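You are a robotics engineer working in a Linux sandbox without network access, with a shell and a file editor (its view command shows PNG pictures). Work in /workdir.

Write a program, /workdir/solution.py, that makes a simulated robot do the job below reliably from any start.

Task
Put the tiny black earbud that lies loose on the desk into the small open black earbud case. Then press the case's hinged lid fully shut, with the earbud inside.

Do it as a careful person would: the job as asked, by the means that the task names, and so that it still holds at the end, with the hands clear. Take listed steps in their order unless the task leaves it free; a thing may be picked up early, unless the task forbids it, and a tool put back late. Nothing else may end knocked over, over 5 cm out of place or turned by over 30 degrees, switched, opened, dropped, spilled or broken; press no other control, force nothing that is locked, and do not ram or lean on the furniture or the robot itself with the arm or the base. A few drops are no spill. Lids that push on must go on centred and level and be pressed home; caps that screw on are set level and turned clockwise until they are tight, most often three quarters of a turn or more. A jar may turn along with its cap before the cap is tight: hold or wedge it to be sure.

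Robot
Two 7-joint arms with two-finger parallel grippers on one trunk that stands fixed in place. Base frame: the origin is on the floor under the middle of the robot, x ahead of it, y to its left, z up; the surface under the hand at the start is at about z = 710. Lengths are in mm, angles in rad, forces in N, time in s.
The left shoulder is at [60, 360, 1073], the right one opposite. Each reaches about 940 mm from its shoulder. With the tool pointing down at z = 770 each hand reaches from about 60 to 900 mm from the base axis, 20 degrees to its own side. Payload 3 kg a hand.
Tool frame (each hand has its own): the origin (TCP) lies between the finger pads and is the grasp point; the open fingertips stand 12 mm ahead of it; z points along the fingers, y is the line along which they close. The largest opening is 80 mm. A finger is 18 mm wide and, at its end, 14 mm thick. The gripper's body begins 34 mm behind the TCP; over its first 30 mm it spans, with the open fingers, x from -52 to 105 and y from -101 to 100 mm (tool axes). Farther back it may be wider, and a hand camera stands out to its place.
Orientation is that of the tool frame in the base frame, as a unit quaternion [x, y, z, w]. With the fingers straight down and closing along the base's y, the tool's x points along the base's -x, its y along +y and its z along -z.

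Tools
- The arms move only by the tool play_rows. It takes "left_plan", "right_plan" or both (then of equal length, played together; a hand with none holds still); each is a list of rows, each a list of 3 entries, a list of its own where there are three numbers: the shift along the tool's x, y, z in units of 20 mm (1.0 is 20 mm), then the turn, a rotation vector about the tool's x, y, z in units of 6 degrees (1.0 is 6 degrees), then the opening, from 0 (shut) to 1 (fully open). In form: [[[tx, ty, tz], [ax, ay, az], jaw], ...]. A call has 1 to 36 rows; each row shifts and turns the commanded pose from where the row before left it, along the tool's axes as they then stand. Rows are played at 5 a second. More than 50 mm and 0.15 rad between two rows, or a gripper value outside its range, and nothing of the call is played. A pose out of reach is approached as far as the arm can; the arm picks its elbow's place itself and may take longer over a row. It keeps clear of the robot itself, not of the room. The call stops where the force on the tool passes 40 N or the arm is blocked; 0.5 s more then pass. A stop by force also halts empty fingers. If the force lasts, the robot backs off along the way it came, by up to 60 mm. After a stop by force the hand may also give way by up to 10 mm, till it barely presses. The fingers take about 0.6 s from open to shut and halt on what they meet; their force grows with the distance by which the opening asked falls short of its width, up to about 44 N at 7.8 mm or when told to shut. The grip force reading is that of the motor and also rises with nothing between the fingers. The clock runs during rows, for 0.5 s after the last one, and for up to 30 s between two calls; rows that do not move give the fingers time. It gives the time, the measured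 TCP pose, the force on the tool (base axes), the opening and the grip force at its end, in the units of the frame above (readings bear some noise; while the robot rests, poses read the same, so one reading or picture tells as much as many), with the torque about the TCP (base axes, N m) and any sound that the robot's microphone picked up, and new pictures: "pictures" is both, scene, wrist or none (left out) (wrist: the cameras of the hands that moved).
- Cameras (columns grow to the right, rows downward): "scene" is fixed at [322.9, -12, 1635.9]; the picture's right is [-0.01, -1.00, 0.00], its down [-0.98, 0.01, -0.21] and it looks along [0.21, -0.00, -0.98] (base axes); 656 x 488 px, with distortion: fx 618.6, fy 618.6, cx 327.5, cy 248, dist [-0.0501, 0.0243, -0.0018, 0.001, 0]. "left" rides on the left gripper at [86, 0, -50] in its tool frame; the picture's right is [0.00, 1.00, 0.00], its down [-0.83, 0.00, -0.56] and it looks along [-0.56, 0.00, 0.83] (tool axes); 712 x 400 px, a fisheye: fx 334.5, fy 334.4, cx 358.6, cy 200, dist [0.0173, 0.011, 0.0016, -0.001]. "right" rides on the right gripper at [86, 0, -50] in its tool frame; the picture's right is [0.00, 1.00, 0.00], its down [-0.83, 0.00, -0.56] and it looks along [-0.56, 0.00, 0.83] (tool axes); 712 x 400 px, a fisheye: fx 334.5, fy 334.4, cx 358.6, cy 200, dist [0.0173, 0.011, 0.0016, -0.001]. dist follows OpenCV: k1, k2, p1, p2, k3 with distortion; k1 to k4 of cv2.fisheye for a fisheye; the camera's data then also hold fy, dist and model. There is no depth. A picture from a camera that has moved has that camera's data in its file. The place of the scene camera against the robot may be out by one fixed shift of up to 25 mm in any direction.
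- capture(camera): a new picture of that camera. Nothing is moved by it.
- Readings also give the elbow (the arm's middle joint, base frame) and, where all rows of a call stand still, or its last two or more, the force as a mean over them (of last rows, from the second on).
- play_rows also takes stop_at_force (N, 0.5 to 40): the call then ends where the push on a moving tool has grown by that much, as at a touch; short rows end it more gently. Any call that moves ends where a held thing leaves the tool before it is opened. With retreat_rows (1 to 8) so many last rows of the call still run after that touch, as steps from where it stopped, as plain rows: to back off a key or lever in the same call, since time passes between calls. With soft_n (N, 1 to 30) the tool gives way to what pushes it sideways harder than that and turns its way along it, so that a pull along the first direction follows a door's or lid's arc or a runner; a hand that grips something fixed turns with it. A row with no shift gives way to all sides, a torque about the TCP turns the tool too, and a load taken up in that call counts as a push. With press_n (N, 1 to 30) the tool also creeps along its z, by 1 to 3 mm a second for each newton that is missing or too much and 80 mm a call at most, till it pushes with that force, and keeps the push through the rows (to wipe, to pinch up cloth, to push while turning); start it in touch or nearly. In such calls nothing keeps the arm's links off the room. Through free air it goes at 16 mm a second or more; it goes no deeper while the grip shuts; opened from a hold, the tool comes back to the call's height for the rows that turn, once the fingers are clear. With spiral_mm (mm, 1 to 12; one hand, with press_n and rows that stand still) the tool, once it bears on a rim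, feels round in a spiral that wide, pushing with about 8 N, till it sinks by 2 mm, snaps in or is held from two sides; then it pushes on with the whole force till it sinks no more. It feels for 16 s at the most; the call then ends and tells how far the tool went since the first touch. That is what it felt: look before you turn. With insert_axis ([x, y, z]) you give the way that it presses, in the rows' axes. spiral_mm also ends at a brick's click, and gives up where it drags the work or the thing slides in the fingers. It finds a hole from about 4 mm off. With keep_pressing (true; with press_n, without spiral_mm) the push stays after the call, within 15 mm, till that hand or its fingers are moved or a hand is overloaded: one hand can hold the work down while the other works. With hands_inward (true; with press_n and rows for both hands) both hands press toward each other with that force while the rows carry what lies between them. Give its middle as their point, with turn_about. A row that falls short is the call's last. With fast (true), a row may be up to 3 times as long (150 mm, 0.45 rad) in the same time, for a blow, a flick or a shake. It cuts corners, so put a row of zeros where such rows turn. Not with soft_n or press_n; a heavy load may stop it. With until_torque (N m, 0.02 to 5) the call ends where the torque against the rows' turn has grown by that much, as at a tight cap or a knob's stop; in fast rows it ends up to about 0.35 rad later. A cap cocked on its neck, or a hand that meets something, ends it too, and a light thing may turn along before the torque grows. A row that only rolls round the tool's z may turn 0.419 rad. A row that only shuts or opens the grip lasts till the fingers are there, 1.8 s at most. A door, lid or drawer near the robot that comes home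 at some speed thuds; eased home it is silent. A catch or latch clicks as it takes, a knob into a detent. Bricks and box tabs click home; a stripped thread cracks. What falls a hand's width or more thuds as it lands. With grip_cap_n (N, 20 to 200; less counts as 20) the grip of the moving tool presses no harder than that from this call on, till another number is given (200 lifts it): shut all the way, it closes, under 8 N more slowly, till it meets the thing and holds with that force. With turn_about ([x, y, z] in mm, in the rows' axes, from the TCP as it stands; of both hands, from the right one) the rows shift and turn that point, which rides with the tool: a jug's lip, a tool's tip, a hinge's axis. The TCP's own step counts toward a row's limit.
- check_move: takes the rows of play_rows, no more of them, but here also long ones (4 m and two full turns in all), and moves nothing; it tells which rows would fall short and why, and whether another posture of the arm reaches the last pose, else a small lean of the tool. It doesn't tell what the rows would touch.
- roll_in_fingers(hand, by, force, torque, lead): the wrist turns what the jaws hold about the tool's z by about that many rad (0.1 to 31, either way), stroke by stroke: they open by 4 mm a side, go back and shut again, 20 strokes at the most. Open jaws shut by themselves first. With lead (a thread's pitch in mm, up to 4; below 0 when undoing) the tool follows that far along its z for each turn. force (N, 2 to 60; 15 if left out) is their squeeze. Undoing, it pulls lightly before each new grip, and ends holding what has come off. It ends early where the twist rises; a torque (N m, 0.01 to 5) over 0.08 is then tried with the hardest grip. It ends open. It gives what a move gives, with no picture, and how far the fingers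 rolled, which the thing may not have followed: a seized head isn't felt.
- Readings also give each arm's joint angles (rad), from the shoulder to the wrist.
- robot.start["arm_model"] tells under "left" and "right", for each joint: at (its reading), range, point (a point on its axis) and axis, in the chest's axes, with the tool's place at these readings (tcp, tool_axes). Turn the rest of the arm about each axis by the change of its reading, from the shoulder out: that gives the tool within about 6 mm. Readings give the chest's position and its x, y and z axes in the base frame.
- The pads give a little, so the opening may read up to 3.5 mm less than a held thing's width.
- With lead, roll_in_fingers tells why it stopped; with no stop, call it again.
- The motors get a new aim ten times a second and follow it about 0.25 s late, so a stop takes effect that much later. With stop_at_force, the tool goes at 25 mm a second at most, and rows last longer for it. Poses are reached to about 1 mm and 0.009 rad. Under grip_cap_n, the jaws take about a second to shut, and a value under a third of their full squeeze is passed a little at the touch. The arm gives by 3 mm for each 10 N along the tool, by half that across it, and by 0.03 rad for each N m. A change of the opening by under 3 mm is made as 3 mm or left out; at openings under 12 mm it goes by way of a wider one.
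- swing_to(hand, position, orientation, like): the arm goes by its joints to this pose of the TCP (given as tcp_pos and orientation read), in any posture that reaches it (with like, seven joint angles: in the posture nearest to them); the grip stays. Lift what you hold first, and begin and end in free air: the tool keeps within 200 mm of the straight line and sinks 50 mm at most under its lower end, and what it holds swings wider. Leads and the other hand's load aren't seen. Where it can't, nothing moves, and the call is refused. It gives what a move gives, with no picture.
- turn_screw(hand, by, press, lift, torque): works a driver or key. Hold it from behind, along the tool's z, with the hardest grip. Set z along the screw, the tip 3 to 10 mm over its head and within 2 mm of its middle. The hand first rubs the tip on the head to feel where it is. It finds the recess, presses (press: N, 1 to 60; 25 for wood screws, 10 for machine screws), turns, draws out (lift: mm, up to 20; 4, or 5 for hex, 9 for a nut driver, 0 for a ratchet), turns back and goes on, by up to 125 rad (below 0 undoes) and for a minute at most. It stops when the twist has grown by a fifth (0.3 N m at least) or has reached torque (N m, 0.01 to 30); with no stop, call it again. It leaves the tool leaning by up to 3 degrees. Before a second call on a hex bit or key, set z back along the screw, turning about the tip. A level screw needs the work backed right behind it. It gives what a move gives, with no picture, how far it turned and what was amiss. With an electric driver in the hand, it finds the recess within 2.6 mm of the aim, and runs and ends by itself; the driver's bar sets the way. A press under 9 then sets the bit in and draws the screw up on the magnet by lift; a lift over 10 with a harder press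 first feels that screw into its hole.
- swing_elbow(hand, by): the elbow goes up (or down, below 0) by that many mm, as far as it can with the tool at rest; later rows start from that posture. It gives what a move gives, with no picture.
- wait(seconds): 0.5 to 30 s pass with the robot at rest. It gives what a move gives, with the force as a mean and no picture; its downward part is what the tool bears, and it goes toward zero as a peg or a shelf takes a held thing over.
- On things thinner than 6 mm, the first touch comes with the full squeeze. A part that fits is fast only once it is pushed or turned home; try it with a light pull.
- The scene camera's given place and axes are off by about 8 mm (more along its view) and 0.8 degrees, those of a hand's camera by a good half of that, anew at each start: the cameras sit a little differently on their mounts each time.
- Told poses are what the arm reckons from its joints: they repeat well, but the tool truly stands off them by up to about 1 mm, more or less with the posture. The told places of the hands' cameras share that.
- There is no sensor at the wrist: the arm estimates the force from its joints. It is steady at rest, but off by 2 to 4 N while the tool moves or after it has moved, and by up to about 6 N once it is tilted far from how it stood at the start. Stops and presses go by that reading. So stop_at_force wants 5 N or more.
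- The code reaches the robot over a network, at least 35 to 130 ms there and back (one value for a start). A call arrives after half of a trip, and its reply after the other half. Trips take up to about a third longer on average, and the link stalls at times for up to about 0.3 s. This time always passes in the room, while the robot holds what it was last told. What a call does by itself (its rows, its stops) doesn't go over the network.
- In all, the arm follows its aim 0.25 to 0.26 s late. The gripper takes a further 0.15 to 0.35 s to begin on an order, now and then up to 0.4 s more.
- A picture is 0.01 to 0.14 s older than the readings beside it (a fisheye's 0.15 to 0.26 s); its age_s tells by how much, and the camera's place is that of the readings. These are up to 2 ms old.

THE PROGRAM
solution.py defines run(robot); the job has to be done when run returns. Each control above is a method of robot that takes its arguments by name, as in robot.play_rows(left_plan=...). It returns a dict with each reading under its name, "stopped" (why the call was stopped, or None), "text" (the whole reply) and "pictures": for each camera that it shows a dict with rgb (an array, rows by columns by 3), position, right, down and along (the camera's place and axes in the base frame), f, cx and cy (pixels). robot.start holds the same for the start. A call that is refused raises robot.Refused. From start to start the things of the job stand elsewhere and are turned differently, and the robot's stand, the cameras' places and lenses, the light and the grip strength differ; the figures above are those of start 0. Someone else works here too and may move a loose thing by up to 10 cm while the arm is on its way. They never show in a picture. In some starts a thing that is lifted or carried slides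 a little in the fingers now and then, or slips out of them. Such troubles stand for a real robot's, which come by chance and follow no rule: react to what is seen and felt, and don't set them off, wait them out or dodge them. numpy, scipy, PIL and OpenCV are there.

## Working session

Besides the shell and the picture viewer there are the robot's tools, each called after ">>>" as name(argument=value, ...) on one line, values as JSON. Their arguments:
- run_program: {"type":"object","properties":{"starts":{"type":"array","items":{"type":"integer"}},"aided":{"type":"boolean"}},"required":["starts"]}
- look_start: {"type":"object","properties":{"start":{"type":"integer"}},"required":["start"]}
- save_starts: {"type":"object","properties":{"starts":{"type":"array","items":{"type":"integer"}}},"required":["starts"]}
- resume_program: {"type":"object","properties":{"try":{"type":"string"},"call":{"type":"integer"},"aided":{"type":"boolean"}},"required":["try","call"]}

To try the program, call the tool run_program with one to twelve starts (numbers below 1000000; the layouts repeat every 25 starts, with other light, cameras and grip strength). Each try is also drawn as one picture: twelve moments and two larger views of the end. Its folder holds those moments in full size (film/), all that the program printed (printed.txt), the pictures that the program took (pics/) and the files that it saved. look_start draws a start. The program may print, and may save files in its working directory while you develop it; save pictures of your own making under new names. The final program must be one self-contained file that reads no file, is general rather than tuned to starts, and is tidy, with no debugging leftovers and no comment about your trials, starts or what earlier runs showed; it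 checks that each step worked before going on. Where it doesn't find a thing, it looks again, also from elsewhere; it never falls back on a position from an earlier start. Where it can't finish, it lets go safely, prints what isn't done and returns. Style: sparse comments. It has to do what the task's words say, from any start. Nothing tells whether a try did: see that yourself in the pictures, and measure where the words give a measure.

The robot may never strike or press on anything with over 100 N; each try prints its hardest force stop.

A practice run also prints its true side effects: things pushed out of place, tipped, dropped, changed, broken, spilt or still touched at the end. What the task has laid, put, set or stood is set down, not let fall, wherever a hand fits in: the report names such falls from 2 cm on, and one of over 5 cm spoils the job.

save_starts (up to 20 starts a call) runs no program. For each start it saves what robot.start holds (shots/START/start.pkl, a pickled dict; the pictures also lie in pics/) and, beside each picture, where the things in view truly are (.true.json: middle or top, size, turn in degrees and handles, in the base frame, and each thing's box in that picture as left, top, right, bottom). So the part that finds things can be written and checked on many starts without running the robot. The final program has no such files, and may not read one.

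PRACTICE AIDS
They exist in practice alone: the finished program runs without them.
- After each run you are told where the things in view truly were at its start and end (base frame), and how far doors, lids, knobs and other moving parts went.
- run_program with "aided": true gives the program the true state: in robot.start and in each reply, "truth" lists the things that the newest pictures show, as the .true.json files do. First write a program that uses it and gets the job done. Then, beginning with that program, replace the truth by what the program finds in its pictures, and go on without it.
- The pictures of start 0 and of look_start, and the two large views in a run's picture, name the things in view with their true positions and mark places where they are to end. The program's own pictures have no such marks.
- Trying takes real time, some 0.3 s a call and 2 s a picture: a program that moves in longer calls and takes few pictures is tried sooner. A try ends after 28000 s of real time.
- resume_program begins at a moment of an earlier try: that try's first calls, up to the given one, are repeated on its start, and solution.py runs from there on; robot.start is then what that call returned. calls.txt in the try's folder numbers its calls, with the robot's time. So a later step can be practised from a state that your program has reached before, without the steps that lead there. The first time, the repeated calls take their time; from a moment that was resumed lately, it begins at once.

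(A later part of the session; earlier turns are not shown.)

```bash
cd /workdir && ls -la . src dev && wc -l src/* dev/*.py && cat src/a_geometry.py
```

```text
.:
total 40
drwxr-xr-x  8 agent agent 4096 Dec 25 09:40 .
drwxr-xr-x 22 root  root  4096 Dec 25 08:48 ..
drwxr-xr-x  2 agent agent 4096 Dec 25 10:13 dev
drwxr-xr-x  2 agent agent 4096 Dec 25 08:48 pics
drwxr-xr-x  6 agent agent 4096 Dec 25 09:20 runs
drwxr-xr-x 42 agent agent 4096 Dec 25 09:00 shots
-rw-r--r--  1 agent agent 3789 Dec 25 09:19 solution.py
drwxr-xr-x  2 agent agent 4096 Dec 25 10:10 src
drwxr-xr-x  3 agent agent 4096 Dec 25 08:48 start0
-rw-r--r--  1 agent agent  949 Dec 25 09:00 summ.py

dev:
total 62564
drwxr-xr-x 2 agent agent     4096 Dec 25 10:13 .
drwxr-xr-x 8 agent agent     4096 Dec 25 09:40 ..
-rw-r--r-- 1 agent agent     2646 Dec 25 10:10 aided.py
-rw-r--r-- 1 agent agent     1383 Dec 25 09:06 cam.py
-rw-r--r-- 1 agent agent     1060 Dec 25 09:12 d1.pkl
-rw-r--r-- 1 agent agent     1561 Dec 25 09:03 e1.py
-rw-r--r-- 1 agent agent     1138 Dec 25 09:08 e2.py
-rw-r--r-- 1 agent agent     1526 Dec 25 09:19 e3.py
-rw-r--r-- 1 agent agent     4327 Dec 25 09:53 fake.py
-rw-r--r-- 1 agent agent     2928 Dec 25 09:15 feas.py
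-rw-r--r-- 1 agent agent     2099 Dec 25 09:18 feas2.py
-rw-r--r-- 1 agent agent     1735 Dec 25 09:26 feas3.py
-rw-r--r-- 1 agent agent     5871 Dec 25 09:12 fit0.py
-rw-r--r-- 1 agent agent     2168 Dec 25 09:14 kin0.py
-rw-r--r-- 1 agent agent     2263 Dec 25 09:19 lib0.py
-rw-r--r-- 1 agent agent 25955253 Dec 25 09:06 log1.pkl
-rw-r--r-- 1 agent agent 22433406 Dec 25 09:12 log2.pkl
-rw-r--r-- 1 agent agent 15528214 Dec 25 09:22 log3.pkl
-rw-r--r-- 1 agent agent      526 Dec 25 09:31 m1.py
-rw-r--r-- 1 agent agent      400 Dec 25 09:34 m2.py
-rw-r--r-- 1 agent agent      679 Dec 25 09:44 t1.py
-rw-r--r-- 1 agent agent      699 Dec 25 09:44 t2.py
-rw-r--r-- 1 agent agent     1515 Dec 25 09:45 t3.py
-rw-r--r-- 1 agent agent     1235 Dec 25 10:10 t4.py
-rw-r--r-- 1 agent agent      862 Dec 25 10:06 t5.py
-rw-r--r-- 1 agent agent     1845 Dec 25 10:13 t6.py
-rw-r--r-- 1 agent agent      811 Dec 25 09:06 v1.py
-rw-r--r-- 1 agent agent     1009 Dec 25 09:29 v10.py
-rw-r--r-- 1 agent agent      227 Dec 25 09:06 v2.py
-rw-r--r-- 1 agent agent      689 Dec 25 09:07 v3.py
-rw-r--r-- 1 agent agent     1755 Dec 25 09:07 v4.py
-rw-r--r-- 1 agent agent     1019 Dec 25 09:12 v5.py
-rw-r--r-- 1 agent agent      851 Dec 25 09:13 v6.py
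-rw-r--r-- 1 agent agent     1613 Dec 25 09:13 v7.py
-rw-r--r-- 1 agent agent     1152 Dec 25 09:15 v8.py
-rw-r--r-- 1 agent agent      211 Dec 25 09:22 v9.py

src:
total 52
drwxr-xr-x 2 agent agent  4096 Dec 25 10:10 .
drwxr-xr-x 8 agent agent  4096 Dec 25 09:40 ..
-rw-r--r-- 1 agent agent  9873 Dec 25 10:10 a_geometry.py
-rw-r--r-- 1 agent agent  6340 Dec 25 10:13 c_arm.py
-rw-r--r-- 1 agent agent 15799 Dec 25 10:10 d_plan.py
-rw-r--r-- 1 agent agent  4558 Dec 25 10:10 e_job.py
  258 src/a_geometry.py
  122 src/c_arm.py
  292 src/d_plan.py
  114 src/e_job.py
   47 dev/aided.py
   23 dev/cam.py
   24 dev/e1.py
   22 dev/e2.py
   28 dev/e3.py
   59 dev/fake.py
   42 dev/feas.py
   31 dev/feas2.py
   25 dev/feas3.py
   89 dev/fit0.py
   34 dev/kin0.py
   43 dev/lib0.py
    8 dev/m1.py
    7 dev/m2.py
   10 dev/t1.py
   10 dev/t2.py
   23 dev/t3.py
   23 dev/t4.py
   16 dev/t5.py
   22 dev/t6.py
   14 dev/v1.py
   15 dev/v10.py
    4 dev/v2.py
   10 dev/v3.py
   26 dev/v4.py
   15 dev/v5.py
    9 dev/v6.py
   22 dev/v7.py
   19 dev/v8.py
    4 dev/v9.py
 1510 total
"""Put the loose earbud into its open case, then press the lid shut.

Lengths are in mm and angles in degrees. The place of a thing is [x, y, z, yaw], with the lid's
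angle added for the case. A hand pose is [x, y, z, yaw, pitch, opening].
"""
import functools

import cv2
import numpy as np
from scipy import ndimage, optimize, signal
from scipy.spatial.transform import Rotation

DESK = 710.0
MAT = 4.0

CASE_HALF = np.array([32.65, 17.65])
CASE_CORNER, CASE_WALL, CASE_FLOOR, CASE_RIM = 14.0, 2.4, 3.5, 20.0
HINGE = np.array([0.0, 17.2, CASE_RIM])
LID, LID_OPEN = 12.3, 100.0
BUD_RADIUS, BUD_HEIGHT = 9.0, 12.0

RELEASE = 5.0  # the jaws open by this much to let go inside the case
ROOMY, TIGHT = 22.0, 7.0  # wanted and least distance from the furniture


class Retry(Exception):
    """A step did not work; look again and start it anew."""


class OutOfReach(Retry):
    """The working hand has no safe way to do a step."""


# ---------------------------------------------------------------- geometry

def unit(v):
    return v / np.linalg.norm(v, axis=-1, keepdims=True)


def wrap(angle, period=360):
    return (angle + period / 2) % period - period / 2


def combine(*choices):
    return np.stack(np.meshgrid(*choices, indexing="ij"), -1).reshape(-1, len(choices)).astype(float)


def heading(angle):
    return np.stack([np.cos(np.radians(angle)), np.sin(np.radians(angle))], -1)


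def turn(axis, angle):
    return Rotation.from_euler(axis, angle, degrees=True).as_matrix()


def to_world(points, place):
    return points @ turn("z", place[3]).T + place[:3]


def to_local(points, place):
    return (points - place[:3]) @ turn("z", place[3])


def attach(poses, place):
    """Poses given in a thing's frame, in the base frame."""
    return np.concatenate([to_world(poses[..., :3], place), poses[..., 3:] + [place[3], 0, 0]], -1)


def tool_axes(pose):
    yaw, pitch = np.radians(pose[..., 3]), np.radians(pose[..., 4])
    c, s, level, lean = np.cos(yaw), np.sin(yaw), np.cos(pitch), np.sin(pitch)
    columns = ([-c * level, -s * level, lean], [-s, c, 0 * c], [-c * lean, -s * lean, -level])
    return np.stack([np.stack(column, -1) for column in columns], -1)


def shifted(poses, by):
    return poses + np.concatenate([by, np.zeros_like(by)], -1)


def raised(poses, by):
    return poses + [0, 0, by, 0, 0, 0]


def opened(poses, opening):
    return poses * [1, 1, 1, 1, 1, 0] + [0, 0, 0, 0, 0, opening]


def span(a, b):
    """About how far the hand's outer parts go between two poses."""
    return np.linalg.norm((b - a) * [1, 1, 1, 2.7, 3, 0.3], axis=-1)


def between(path, step):
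    """Evenly spaced poses along the path or paths, without the first."""
    legs = [np.linspace(a, b, int(span(a, b).max(initial=0) // step) + 2)[1:] for a, b in zip(path[:-1], path[1:])]
    return np.concatenate([path[:0], *legs])


def box_points(low, high, step):
    points = combine(*(np.linspace(a, b, int((b - a) / step) + 2) for a, b in zip(low, high)))
    return points[((points == low) | (points == high)).any(1)]


def circle(radius, z, count):
    angle = np.linspace(0, 2 * np.pi, count, endpoint=False)
    return np.c_[radius * np.cos(angle), radius * np.sin(angle), np.full(count, z)]


def box_gap(points, low, high, corner=0.0):
    """Signed distance from a box whose upright edges are rounded."""
    x, y, z = np.moveaxis(np.maximum(np.subtract(low, points), np.subtract(points, high)), -1, 0)
    return edge_gap(edge_gap(x + corner, y + corner) - corner, z)


def rod_gap(points, a, b, radius, far_radius=None):
    length = np.linalg.norm(np.subtract(b, a))
    offset = points - a
    along = offset @ np.subtract(b, a) / length
    across = np.sqrt(np.maximum((offset ** 2).sum(-1) - along ** 2, 0))
    across -= np.interp(along, [0, length], [radius, far_radius or radius])
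    return edge_gap(across, np.maximum(-along, along - length))


def edge_gap(a, b):
    return np.hypot(np.maximum(a, 0), np.maximum(b, 0)) + np.minimum(np.maximum(a, b), 0)


def lid_gap(points, case):
    shut = (to_local(points, case) - HINGE) @ turn("x", -case[4]) + HINGE
    return box_gap(shut, [*-CASE_HALF, CASE_RIM], [*CASE_HALF, CASE_RIM + LID], CASE_CORNER)


def case_gap(points, case):
    gap = np.linalg.norm(points - case[:3], axis=-1) - 75
    near = gap < 30
    local, inner = to_local(points[near], case), CASE_HALF - CASE_WALL
    body = np.maximum(box_gap(local, [*-CASE_HALF, 0], [*CASE_HALF, CASE_RIM], CASE_CORNER),
                      -box_gap(local, [*-inner, CASE_FLOOR], [*inner, 99], CASE_CORNER - CASE_WALL))
    gap[near] = np.minimum(body, lid_gap(points[near], case))
    return gap


def bud_gap(points, bud):
    return rod_gap(points, bud[:3], bud[:3] + [0, 0, BUD_HEIGHT], BUD_RADIUS)


# ---------------------------------------------------------------- the hand's shape, in the tool frame

def marked(points, side):
    """Points with a fourth entry: 1 or -1 on a finger, 0 where they don't move with the jaws."""
    return np.c_[points * [1, side or 1, 1], np.full(len(points), side)]


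FINGER_TIP = box_points([-8.75, 0, -4.6], [8.75, 14.3, 12], 4.5)
FINGER_LINK = np.array([(x, 12 + out * 10 + y, -4.6 - back) for x, y, back, out in
                        ((x, y, back, min(back / 16.4, 1)) for x, y, back in
                         box_points([-10.5, -4, 3], [10.5, 4.5, 29], 7))])
FINGERS = np.vstack([marked(part, side) for side in (1, -1) for part in (FINGER_TIP, FINGER_LINK)])
PALM = marked(np.vstack([
    box_points([-21, -102, -118], [21, 102, -34], 17),
    box_points([-53, -17, -85], [-30, 17, -47], 18),
    box_points([72, -15, -85], [106, 15, -50], 18),
    box_points([-22, -92, -160], [22, -45, -118], 24),
    np.linspace([25, 0, -103], [75, 0, -80], 5),
    circle(33, -95, 10),
    *(circle(45, z, 14) for z in range(-112, -300, -22))]), 0)
HAND = np.vstack([FINGERS, PALM])


def placed(shape, poses):
    axes = np.swapaxes(tool_axes(poses), -1, -2)
    spread = shape[:, 3:] * (poses[..., None, 5:] / 2 * axes[..., 1:2, :])
    return shape[:, :3] @ axes + spread + poses[..., None, :3]


def least(gap, shape, poses):
    """The smallest gap of any point of the shape, for each pose."""
    flat = poses.reshape(-1, 6)
    gaps = [gap(placed(shape, flat[i:i + 200])).min(1) for i in range(0, len(flat), 200)]
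    return np.concatenate(gaps or [[]]).reshape(poses.shape[:-1])


def tip_drop(pitch):
    """How far the lowest corner of a finger lies under the TCP."""
    return 12 * np.cos(np.radians(pitch)) + 8.75 * np.abs(np.sin(np.radians(pitch)))


# ---------------------------------------------------------------- the workstation

class Room:
    """The desk and what stands on it, laid out from the near left corner of its mat."""

    FRONT, LEFT, MAT_DEPTH = -4.5, 397.5, 338.5
    MIC = np.array([121.5, 216.5, 149.5])
    MIC_AXIS = np.array([-0.385, -0.894, -0.232])
    CELL = 8.0

    def __init__(self, corner):
        self.corner = corner
        self.origin = corner[:3] + [-400, -480, -10]
        shape = (135, 150, 85)
        cells = np.moveaxis(np.indices(shape, np.float32), 0, -1) * self.CELL + self.origin
        self.field = np.array([self.furniture(to_local(layer, corner)) for layer in cells], np.float32)

    def furniture(self, p):
        mic, axis = self.MIC, self.MIC_AXIS
        return np.min([
            rod_gap(p, mic + 75 * axis, mic + 63 * axis, 21, 28),
            rod_gap(p, mic + 63 * axis, mic - 65 * axis, 28),
            rod_gap(p, mic - 60 * axis, mic - 130 * axis, 20),
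            rod_gap(p, [157, 310, 178], [258, 357, 174], 19),  # the microphone's boom
            rod_gap(p, [33, 325, 90], [248, 352, 115], 15),
            rod_gap(p, [33, 325, 0], [33, 325, 110], 20),
            rod_gap(p, [248, 352, 90], [248, 352, 195], 20),
            box_gap(p, [-18, 285, -20], [65, 361, 20]),
            rod_gap(p, [318.5, 98.5, 0], [318.5, 98.5, 172], 31, 42),  # tumbler
            box_gap(p, [160, 385, -20], [255, 570, 192]),  # headset
            box_gap(p, [2, -600, -20], [228, -162, 28]),  # keyboard
            box_gap(p, [342, -900, -20], [800, 22, 165]),  # phone, monitors and their riser
            box_gap(p, [362, -900, -20], [800, 152, 100]),
            box_gap(p, [447, -900, 220], [800, 158, 700]),
            box_gap(p, [455, 220, -20], [800, 370, 280])], 0)  # lamp

    def gap(self, points):
        cells = np.moveaxis((points - self.origin) / self.CELL, -1, 0)
        return ndimage.map_coordinates(self.field, cells, order=1, mode="nearest", prefilter=False)

    def mat_gap(self, points):
        return box_gap(to_local(points, self.corner), [0, -900, -400], [self.MAT_DEPTH, 0, MAT], 8)

    def ground_gap(self, points):
        """Distance from the desk top, the mat and the robot's own shelf."""
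        gap = points[..., 2] - DESK
        low = gap < 60
        desk = edge_gap(gap[low], -3 - self.from_edge(points[low]))
        shelf = box_gap(points[low], [-500, -900, 0], [185, 900, 742])
        gap[low] = np.min([desk, self.mat_gap(points[low]), shelf], 0)
        return gap

    def sky(self, place):
        """How much room there is above a place."""
        return self.gap(place[:3] + np.outer([70, 110, 150, 190], [0, 0, 1])).min()

    def bay(self):
        """Points of the bare desk with plenty of room above them."""
        points = to_world(combine(range(40, 180, 10), range(45, 200, 10), [0]), self.corner)
        return points[[self.sky(point) > 62 for point in points], :2]

    def from_mat_edge(self, points):
        return np.abs(self.mat_gap(points * [1, 1, 0] + [0, 0, DESK - 200]))

    def level(self, points):
        return DESK + MAT * (self.mat_gap(points * [1, 1, 0] + [0, 0, DESK]) < 0)

    def from_edge(self, points):
        local = to_local(points, self.corner)
        return np.minimum(local[..., 0] - self.FRONT, self.LEFT - local[..., 1])
```

```bash
cd /workdir && cat src/c_arm.py src/d_plan.py
```

```text
# ---------------------------------------------------------------- one arm

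class Arm:
    def __init__(self, robot, side):
        self.robot, self.side = robot, side
        model = robot.start["arm_model"][side]
        chest, origin = np.array(robot.start["chest axes"]), np.array(robot.start["chest position"])
        self.zero, self.limits = np.array(model["at"]), np.array(model["range"])
        self.pivots, self.axes = np.array(model["point"]) @ chest + origin, unit(np.array(model["axis"]) @ chest)
        self.tcp, self.tool = np.array(model["tcp"]) @ chest + origin, (np.array(model["tool_axes"]) @ chest).T
        self.home = np.array([390, 440 if side == "left" else -440, 1080, 0, 0, 80.0])
        self.mount = np.zeros(6)
        self.squeezing = False
        self.reply = robot.start
        self.pose = np.zeros(6)
        self.resync()

    def read(self, name):
        return np.array(self.reply[f"{self.side}_{name}"], float)

    def measured(self):
        return self.read("tcp_pos"), Rotation.from_quat(self.read("orientation")).as_matrix()

    def resync(self):
        self.aim = position, axes = self.measured()
        yaw = np.degrees(np.arctan2(-axes[0, 1], axes[1, 1]))
        pitch = np.degrees(np.arctan2(axes[2, 0], -axes[2, 2]))
        self.pose = np.r_[position, self.pose[3] + wrap(yaw - self.pose[3]), pitch, self.read("width")]

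    def play(self, poses, hold=0, **options):
        """One row for each pose. Returns what was heard; a stop raises Retry."""
        poses = list(poses) + [poses[-1]] * hold
        heard = ""
        for first in range(0, len(poses), 36):
            rows = []
            for pose in poses[first:first + 36]:
                (position, axes), self.aim, self.pose = self.aim, (pose[:3], tool_axes(pose)), pose
                twist = Rotation.from_matrix(axes.T @ self.aim[1]).as_rotvec(degrees=True)
                jaw = 0.0 if self.squeezing else float(np.clip(pose[5] / 80, 0, 1))
                rows.append([((pose[:3] - position) @ axes / 20).tolist(), (twist / 6).tolist(), jaw])
            try:
                self.reply = self.robot.play_rows(**{f"{self.side}_plan": rows}, **options)
            except self.robot.Refused as refusal:
                self.resync()
                raise Retry(f"a move was refused: {refusal}")
            heard += " ".join(line for line in self.reply["text"].splitlines() if line.startswith("heard"))
            if self.reply["stopped"] or "now the measured one" in self.reply["text"]:
                self.resync()
                raise Retry(f"the arm stopped: {self.reply['stopped']}")
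        return heard

    def move(self, *path, step=8.0, **options):
        poses = []
        for goal in path:
            start = poses[-1] if poses else self.pose
            if span(start, goal) > 0.01 or not poses:
                poses += [*between(np.array([start, goal]), step), goal]
        return self.play(poses, **options)

    def squeeze(self):
        self.squeezing = True
        self.play([self.pose], hold=9, grip_cap_n=20)
        self.pose = opened(self.pose, self.read("width"))
        return self.pose[5]

    def release(self, opening):
        self.squeezing = False
        self.play([opened(self.pose, opening)], hold=4)

    def unwrapped(self, strokes):
        """The strokes with their yaw in the turn that suits the last joint."""
        way = np.sign(self.axes[6] @ self.tool[:, 2])
        middle = self.pose[3] + way * np.degrees(self.read("joint angles")[6] - self.limits[6].mean())
        strokes = strokes.copy()
        strokes[..., 3] += middle + wrap(strokes[:, :1, 3] - middle) - strokes[:, :1, 3]
        return strokes

    def within_reach(self, poses):
        """A quick test: whether the wrist can lie within an arm's length of the shoulder."""
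        along = tool_axes(poses)[..., 2]
        offset = poses[..., :3] - 207 * along - self.pivots[0]
        ahead = (offset * along).sum(-1)
        return np.hypot(np.linalg.norm(offset - ahead[..., None] * along, axis=-1) - 88, ahead) < 716

    def chain(self, joints):
        axes, shift = np.tile(np.eye(3), (len(joints), 1, 1)), np.zeros((len(joints), 3))
        pivots, hinges = [], []
        for pivot, axis, angle in zip(self.pivots, self.axes, (joints - self.zero).T):
            pivots.append(axes @ pivot + shift)
            hinges.append(axes @ axis)
            axes = axes @ Rotation.from_rotvec(np.outer(angle, axis)).as_matrix()
            shift = pivots[-1] - axes @ pivot
        return axes @ self.tcp + shift, axes @ self.tool, np.array(pivots), np.array(hinges)

    def slack(self, room, path, jump=False):
        """Joint travel (rad) left along paths, moving as the controller does; below 0 where one fails.

        With jump, the way to a path's first pose doesn't count.
        """
        path = np.concatenate([np.broadcast_to(self.pose, path[:1].shape), path])
        joints = np.tile(self.read("joint angles"), (path.shape[1], 1))
        low, high = self.limits.T.copy()
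        low[3] = 0.6  # the arm is stretched out near this elbow angle
        slack = np.ones(len(joints))
        lead = len(between(path[:2], 25)) - 1 if jump else 0
        for number, poses in enumerate(between(path, 25)):
            for _ in range(2):
                tcp, axes, pivots, hinges = self.chain(joints)
                twist = Rotation.from_matrix(tool_axes(poses) @ np.swapaxes(axes, 1, 2)).as_rotvec()
                error = np.c_[(poses[:, :3] - tcp) / 1000, twist]
                jacobian = np.concatenate([np.cross(hinges, tcp - pivots) / 1000, hinges], -1).transpose(1, 2, 0)
                square = jacobian @ np.swapaxes(jacobian, 1, 2) + 1e-5 * np.eye(6)
                change = (np.swapaxes(jacobian, 1, 2) @ np.linalg.solve(square, error[..., None]))[..., 0]
                joints = joints + np.clip(change, -0.3, 0.3)
            elbow, wrist, offset = pivots[3], pivots[4], hinges[5] * 78
            links = np.array([wrist, wrist + offset, wrist + offset + 0.25 * (elbow - wrist), (wrist + elbow) / 2, elbow])
            failed = (room.gap(links).min(0) < 68) | (np.abs(error).max(1) > 0.02)
            if number >= lead:
                slack = np.minimum(slack, np.where(failed, -1, np.minimum(joints - low, high - joints).min(1) - 0.1))
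        return slack


# ---------------------------------------------------------------- strokes: a few poses that do one thing, with a cost

def corners(strokes):
    return np.swapaxes(strokes, 0, 1)


def steps(strokes, step=7):
    """The poses along the strokes, last first."""
    return np.concatenate([between(corners(strokes), step)[::-1], strokes[None, :, 0]])


def keeps(poses, *rules):
    """Which strokes, given as their poses step by step, obey every rule (gap, shape, margin)."""
    clear = np.ones(poses.shape[1], bool)
    for step in poses:
        for gap, shape, margin in rules:
            clear[clear] = least(gap, shape, step[clear]) > margin
    return clear


def open_case_gap(points):
    return case_gap(points, np.array([0, 0, 0, 0, LID_OPEN]))


def dipping(goal, rise, slant=1):
    """Strokes that come down to the goal, along the fingers or (slant 0) upright."""
    down = tool_axes(goal)[..., 2]
    down[:, :2] *= np.reshape(slant, (-1, 1))
    return np.stack([shifted(goal, down * (rise / down[:, 2])[:, None]), goal], 1)


def tip_over(spot, height, yaw, pitch, side):
    """Poses with a fingertip's lowest part at that spot; side 0 is both fingers, shut."""
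    poses = np.c_[np.zeros((len(yaw), 2)), height + tip_drop(pitch), yaw, pitch, 80 * np.abs(side)]
    tip = np.c_[np.clip(-pitch / 4, -6, 6), 47 * side, np.full(len(yaw), 12)]
    poses[:, :2] = spot - np.einsum("nij,nj->ni", tool_axes(poses), tip)[:, :2]
    return poses


def pick_strokes(bud):
    """Grips from all sides. Off centre, one finger sweeps the earbud to the other."""
    grips = np.array([(46, 0), (64, 16), (64, -16), (80, 22), (80, -22), (80, 27), (80, -27)])
    hovers = np.array([(0, 30, 0), (25, 25, 4), (-25, 25, 4), (40, 12, 9), (-40, 12, 9)])
    yaw, pitch, grip, hover = combine(range(0, 360, 6), (-50, -40, -30, -25, -18, -10, 0, 10, 20, 28, 35, 41, 46),
                                      range(len(grips)), range(len(hovers))).T
    (opening, aside), (back, up, penalty) = grips[grip.astype(int)].T, hovers[hover.astype(int)].T
    goal = np.c_[bud[:2] + heading(yaw - 90) * aside[:, None], bud[2] + 1.5 + tip_drop(pitch), yaw, pitch, opening]
    cost = penalty + (pitch / 12) ** 2 + (aside / 7) ** 2 + (wrap(yaw - bud[3], 90) / 16) ** 2
    cost += np.abs(wrap(yaw - bud[3], 180)) / 45
    return np.stack([shifted(goal, np.c_[heading(yaw) * back[:, None], up]), goal], 1), cost


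def held_bud(pitch):
    """The earbud's points in the tool frame after a grip at that pitch."""
    points = np.vstack([circle(BUD_RADIUS - inset, z, 8) for z, inset in ((0, 2), (3, 0.5), (BUD_HEIGHT - 3, 0.5))])
    return marked((points - [0, 0, 1.5 + tip_drop(pitch)]) @ tool_axes(np.array([0, 0, 0, 0, pitch])), 0)


@functools.cache
def insert_strokes(grip_pitch, width):
    """In the case's frame, each as deep as it can go: jaws that close along its length fit in."""
    cargo, found, costs = held_bud(grip_pitch), [], []
    left = combine(range(0, 360, 10), range(-42, 43, 6), (0, -12, 12))
    for fall, across in combine((1, 5, 10, 14, 17.5), (0, -2, 2)):
        yaw, pitch, along = left.T
        goal = np.c_[np.zeros((len(left), 3)), yaw, pitch, np.full(len(left), width)]
        points = placed(cargo, goal)
        goal[:, :2] = np.c_[along, 0 * along + across] - points[..., :2].mean(1)
        goal[:, 2] = CASE_FLOOR + fall + np.maximum(tip_drop(pitch) + 1.5, -points[..., 2].min(1))
        strokes = dipping(goal, CASE_RIM + 11 - CASE_FLOOR - fall)
        fit = keeps(steps(strokes), (open_case_gap, FINGERS, 2), (open_case_gap, cargo, 0.8), (open_case_gap, PALM, 4))
        fit[fit] = keeps(steps(opened(strokes[fit], width + RELEASE)), (open_case_gap, FINGERS, 0.7))
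        found.append(strokes[fit])
        costs.append(((pitch / 10) ** 2 + np.abs(along) / 3 + abs(across) + 1.3 * fall)[fit])
        left = left[~fit]
    return np.concatenate(found), np.concatenate(costs)


@functools.cache
def shut_strokes():
    """In the case's frame: a fingertip sweeps the lid over from behind and comes down on it."""
    yaw, pitch, side, along, behind = combine(range(0, 360, 15), range(-40, 41, 8), (0, 1, -1), (0, -14, 14), (54, 66)).T
    strokes = np.stack([tip_over(np.c_[along, across], height, yaw, pitch, side) for across, height in (
        (behind, 44), (0 * yaw - 5, 44), (0 * yaw - 5, CASE_RIM + LID))], 1)
    x, _, z = np.einsum("ni,nij->jn", [0, 0, CASE_RIM] - strokes[:, 0, :3], tool_axes(strokes[:, 0]))
    fit = 86 - x < (50 + z) * np.where(side, 1.3, 1)  # the camera sees the case from the start
    fit[fit] = keeps(strokes[None, fit, 0], (open_case_gap, FINGERS, 4))
    fit[fit] = keeps(steps(strokes[fit], 20), (open_case_gap, PALM, 4))
    cost = (pitch / 10) ** 2 + (wrap(yaw, 90) / 25) ** 2 + behind / 10 + 6 * np.abs(side) + np.abs(along) / 3
    return strokes[fit], cost[fit]


@functools.cache
def hook_strokes(along):
    """In the case's frame: one finger dips into it, that far from its middle."""
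    found, costs = [], []
    left = combine(range(0, 360, 10), range(-48, 49, 6), (1, -1), (0, 1))
    for depth, inward, across in combine((9, 6), (0, 4), (0, -4, 4)):
        yaw, pitch, side, slant = left.T
        goal = tip_over(np.array([along - np.sign(along) * inward, across]), CASE_RIM - depth, yaw, pitch, side)
        strokes = dipping(goal, depth + 7, slant)
        fit = keeps(steps(strokes), (open_case_gap, FINGERS, 2.2))
        fit[fit] = keeps(corners(strokes[fit]), (open_case_gap, PALM, 6))
        found.append(strokes[fit])
        costs.append(((pitch / 12) ** 2 + inward / 2 + abs(across) / 2 + 9 - depth)[fit])
        left = left[~fit]
    return np.concatenate(found), np.concatenate(costs)


def view_strokes(target, yaw, distance, slant):
    """Poses from which the hand's camera has the target in the middle of its picture."""
    swing, tilt, scale = combine(range(-60, 61, 15), range(-25, 16, 5), (0.85, 1, 1.15)).T
    poses = np.c_[np.zeros((len(swing), 3)), yaw + swing, 34 - slant + tilt, np.zeros(len(swing))]
    sight = [86, 0, -50] + np.outer(scale * distance, [-0.56, 0, 0.83])
    poses[:, :3] = target - np.einsum("nij,nj->ni", tool_axes(poses), sight)
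    return poses[:, None], np.abs(swing) + np.abs(tilt) + 100 * np.abs(scale - 1)


def trailed(case, along, pulls, count=12):
    """The places that the case passes while a finger inside draws it along; it swings in behind the finger."""
    places, step = [np.tile(case, (len(pulls), 1))], pulls * (1 - 6 / np.linalg.norm(pulls, axis=1, keepdims=True)) / count
    for _ in range(count):
        place = places[-1].copy()
        lever = along * heading(place[:, 3])
        place[:, 3] += np.degrees(lever[:, 0] * step[:, 1] - lever[:, 1] * step[:, 0]) / (along ** 2 + 25 ** 2)
        place[:, :2] += lever + step - along * heading(place[:, 3])
        places.append(place)
    return np.array(places)


# ---------------------------------------------------------------- planning

class Planner:
    """Chooses strokes and routes for one arm among the furniture, the case and the earbud."""

    MARGINS = np.array([ROOMY, 11.0])
    VIAS = np.vstack([circle(radius, z, count) for radius, count in ((0, 1), (45, 8), (90, 12), (140, 12), (210, 12))
                      for z in (0, 15, 50, 130, 240)])

    def __init__(self, arm, room, case, bud, grip=None):
        self.arm, self.room, self.case, self.bud, self.grip = arm, room, case, bud, grip
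        self.shape = HAND if grip is None else np.vstack([HAND, held_bud(grip[0])])

    def case_gap(self, points):
        return np.full(points.shape[:-1], 99.0) if self.case is None else case_gap(points, self.case)

    def bud_gap(self, points):
        return np.full(points.shape[:-1], 99.0) if self.bud is None else bud_gap(points, self.bud)

    def gaps(self, poses):
        """For each pose, its distance from the furniture and from all else."""
        points = placed(self.shape, poses)
        low = points[..., 2] < DESK + 75
        others = np.full(low.shape, 99.0)
        others[low] = np.min([gap(points[low]) for gap in (self.room.ground_gap, self.case_gap, self.bud_gap)], 0)
        return np.stack([self.room.gap(points).min(-1), others.min(-1)], -1)

    def rank(self, strokes, cost, fits=None, tight=TIGHT, count=6):
        """The best few strokes that are safe and within reach, as (cost, stroke)."""
        strokes = self.arm.unwrapped(strokes)
        travel = span(self.arm.pose, strokes[:, 0])
        cost = cost + 0.01 * travel + 2 * (travel > 12)
        order = np.argsort(cost)
        order = order[self.arm.within_reach(strokes[order]).all(1)]
        best = []
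        for batch in np.array_split(order, len(order) // 400 + 1):
            if not len(batch) or len(best) >= count and best[-1][0] < cost[batch[0]]:
                break
            batch = batch[keeps(corners(strokes[batch]), (self.room.gap, PALM[::6], tight),
                                (self.room.gap, self.shape, tight), (self.room.ground_gap, PALM, 6))]
            if len(batch) and fits:
                batch = batch[fits(strokes[batch])]
            if len(batch):
                room = least(self.room.gap, self.shape, steps(strokes[batch], 14)).min(0)
                slack = self.arm.slack(self.room, corners(strokes[batch]), jump=True)
                total = cost[batch] + 2 * np.maximum(ROOMY - room, 0) + 30 * np.maximum(0.2 - slack, 0)
                good = (room > tight) & (slack > 0)
                best = sorted(best + list(zip(total[good], batch[good])))[:count]
        return [(total, strokes[number]) for total, number in best]

    def toll(self, a, b, samples, limits):
        """What straight legs cost: more where they are tight, high when laden or low when not."""
        poses = np.linspace(a, b, samples)
        gaps, height = self.gaps(poses), poses[..., 2] - DESK
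        rate = 1 + ((np.maximum(self.MARGINS - gaps, 0) / [3.5, 3]) ** 2).sum(-1)
        rate += np.maximum(95 - height, 0) / 40 if self.grip is None else np.maximum(height - 50, 0) / 8
        return np.where((gaps < limits).any((0, -1)), np.inf, rate.mean(0) * span(a, b))

    def route(self, stroke):
        """The cheapest free path to the stroke's start with at most two corners, or None."""
        start, goal = self.arm.pose, stroke[0]
        if span(start, goal) < 12:
            return goal[None]
        limits = np.minimum(self.gaps(np.array([start, goal])).min(0) - 1, [TIGHT + 2, 5])
        first, last = shifted(start, self.VIAS), shifted(goal, self.VIAS)
        outer = self.toll(start, first, 10, limits)[:, None] + self.toll(last, goal, 10, limits)
        outer[1:] += 40
        outer[:, 1:] += 40
        bound = outer + span(first[:, None], last)
        found = []
        for batch in np.array_split(np.argsort(bound, axis=None)[:6000], 100):
            i, j = np.unravel_index(batch, bound.shape)
            if np.isinf(bound[i[0], j[0]]) or len(found) > 10 and bound[i[0], j[0]] * 1.5 > found[0][0]:
                break
            cost = outer[i, j] + self.toll(first[i], last[j], 9, limits)
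            found = sorted(found + [entry for entry in zip(cost, i, j) if entry[0] < np.inf])
        paths = np.array([[start, first[i], last[j], *stroke] for _, i, j in found[:200]])
        for path in paths[self.arm.slack(self.room, corners(paths)) > 0] if found else []:
            if (self.gaps(between(path[:4], 8)) > limits).all():
                return path[1:4]
        return None

    def picks(self):
        def fits(strokes):
            closing = [strokes[:, -1] * [1, 1, 1, 1, 1, share] for share in (0.7, 0.45, 0.2)]
            return keeps(np.concatenate([closing, steps(strokes, 12)]),
                         (self.room.ground_gap, FINGERS, 1.2), (self.case_gap, HAND, 4))

        strokes, cost = pick_strokes(self.bud)
        spot = strokes[:, -1, :3]
        good = (self.room.level(spot) == self.bud[2]) & (self.room.from_edge(spot) > 8)
        return self.rank(strokes[good], cost[good], fits)

    def inserts(self, **options):
        strokes, cost = insert_strokes(*self.grip or (0, 17))
        return self.rank(attach(strokes, self.case), cost, **options)

    def shuts(self, **options):
        strokes, cost = shut_strokes()
        return self.rank(attach(strokes, self.case), cost, **options)

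    def workable(self, tight):
        """Whether what is left to do can be done with the case where it stands."""
        jobs = (self.shuts,) if self.bud is None and self.grip is None else (self.inserts, self.shuts)
        return all(job(tight=tight, count=1) for job in jobs)

    def pulls(self, worker):
        """Strokes that draw the case to where the worker's hand can get at it, or at least toward there.

        Each comes as (cost, stroke, the case's place after it).
        """
        length, direction = combine(range(30, 211, 15), range(0, 360, 12)).T
        pulls = heading(direction) * length[:, None]
        tracks = {along: trailed(self.case, along, pulls) for along in (-16, 16)}
        goals, found = [], []
        for along, track in tracks.items():
            sky = np.array([self.room.sky(place) for place in track[-1]])
            tried = []
            for i in np.flatnonzero(self.passable(track) & (sky > 45)):
                if len(tried) < 5 and all(np.linalg.norm(pulls[i] - pulls[j]) > 25 for j in tried):
                    if Planner(worker, self.room, track[-1, i], self.bud).workable(17):
                        tried.append(i)
                        found += self.hooks(along, pulls[i], track[:, i], length[i] / 8)
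        if not found or min(entry[0] for entry in found) > 50:
            bay = self.room.bay()
            remote = lambda places: np.linalg.norm(places[..., None, :2] - bay, axis=-1).min(-1)
            for along, track in tracks.items():
                left = remote(track[-1])
                useful = np.flatnonzero(self.passable(track) & (left < remote(self.case) - 15) & (length < 100))
                tried = []
                for i in useful[np.argsort((left + length / 2)[useful])]:
                    if len(tried) < 8 and all(np.linalg.norm(pulls[i] - pulls[j]) > 22 for j in tried):
                        tried.append(i)
                        found += self.hooks(along, pulls[i], track[:, i], 30 + (left[i] + length[i]) / 8)
        return sorted(found, key=lambda entry: entry[0])[:8]

    def passable(self, track):
        """Which of the case's tracks stay away from the desk's and the mat's edges and from other things."""
        turned = np.concatenate([heading(track[..., 3]), 0 * track[..., :1]], -1)
        tips = track[..., :3] + np.multiply.outer([-16, 16], turned)
        clear = True
        for gap, margin in ((self.room.from_edge, 28), (self.room.from_mat_edge, 28), (self.bud_gap, 42), (self.room.gap, 35)):
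            gaps = gap(tips).min(0)
            clear &= (gaps > np.minimum(margin, gaps[0] - 1)).all(0)
        return clear

    def hooks(self, along, pull, track, extra):
        def fits(strokes):
            clear = keeps(steps(strokes, 15), (self.room.ground_gap, FINGERS, 3), (self.bud_gap, HAND, 4))
            for share, place in zip(np.linspace(0, 1, len(track))[2::2], track[2::2]):
                poses = strokes[None, clear, 1] + share * np.r_[pull, 0, 0, 0, 0]
                lid = functools.partial(lid_gap, case=place)
                clear[clear] = keeps(poses, (lid, PALM, 5), (lid, FINGERS, 0))
            return clear

        strokes, cost = hook_strokes(along)
        strokes = attach(strokes, self.case)
        strokes = np.concatenate([strokes, shifted(strokes[:, ::-1], np.r_[pull, 0])], 1)
        cost = cost + extra + abs(track[-1, 3] - track[0, 3]) / 8
        return [(*entry, track[-1]) for entry in self.rank(strokes, cost, fits, count=2)]
```

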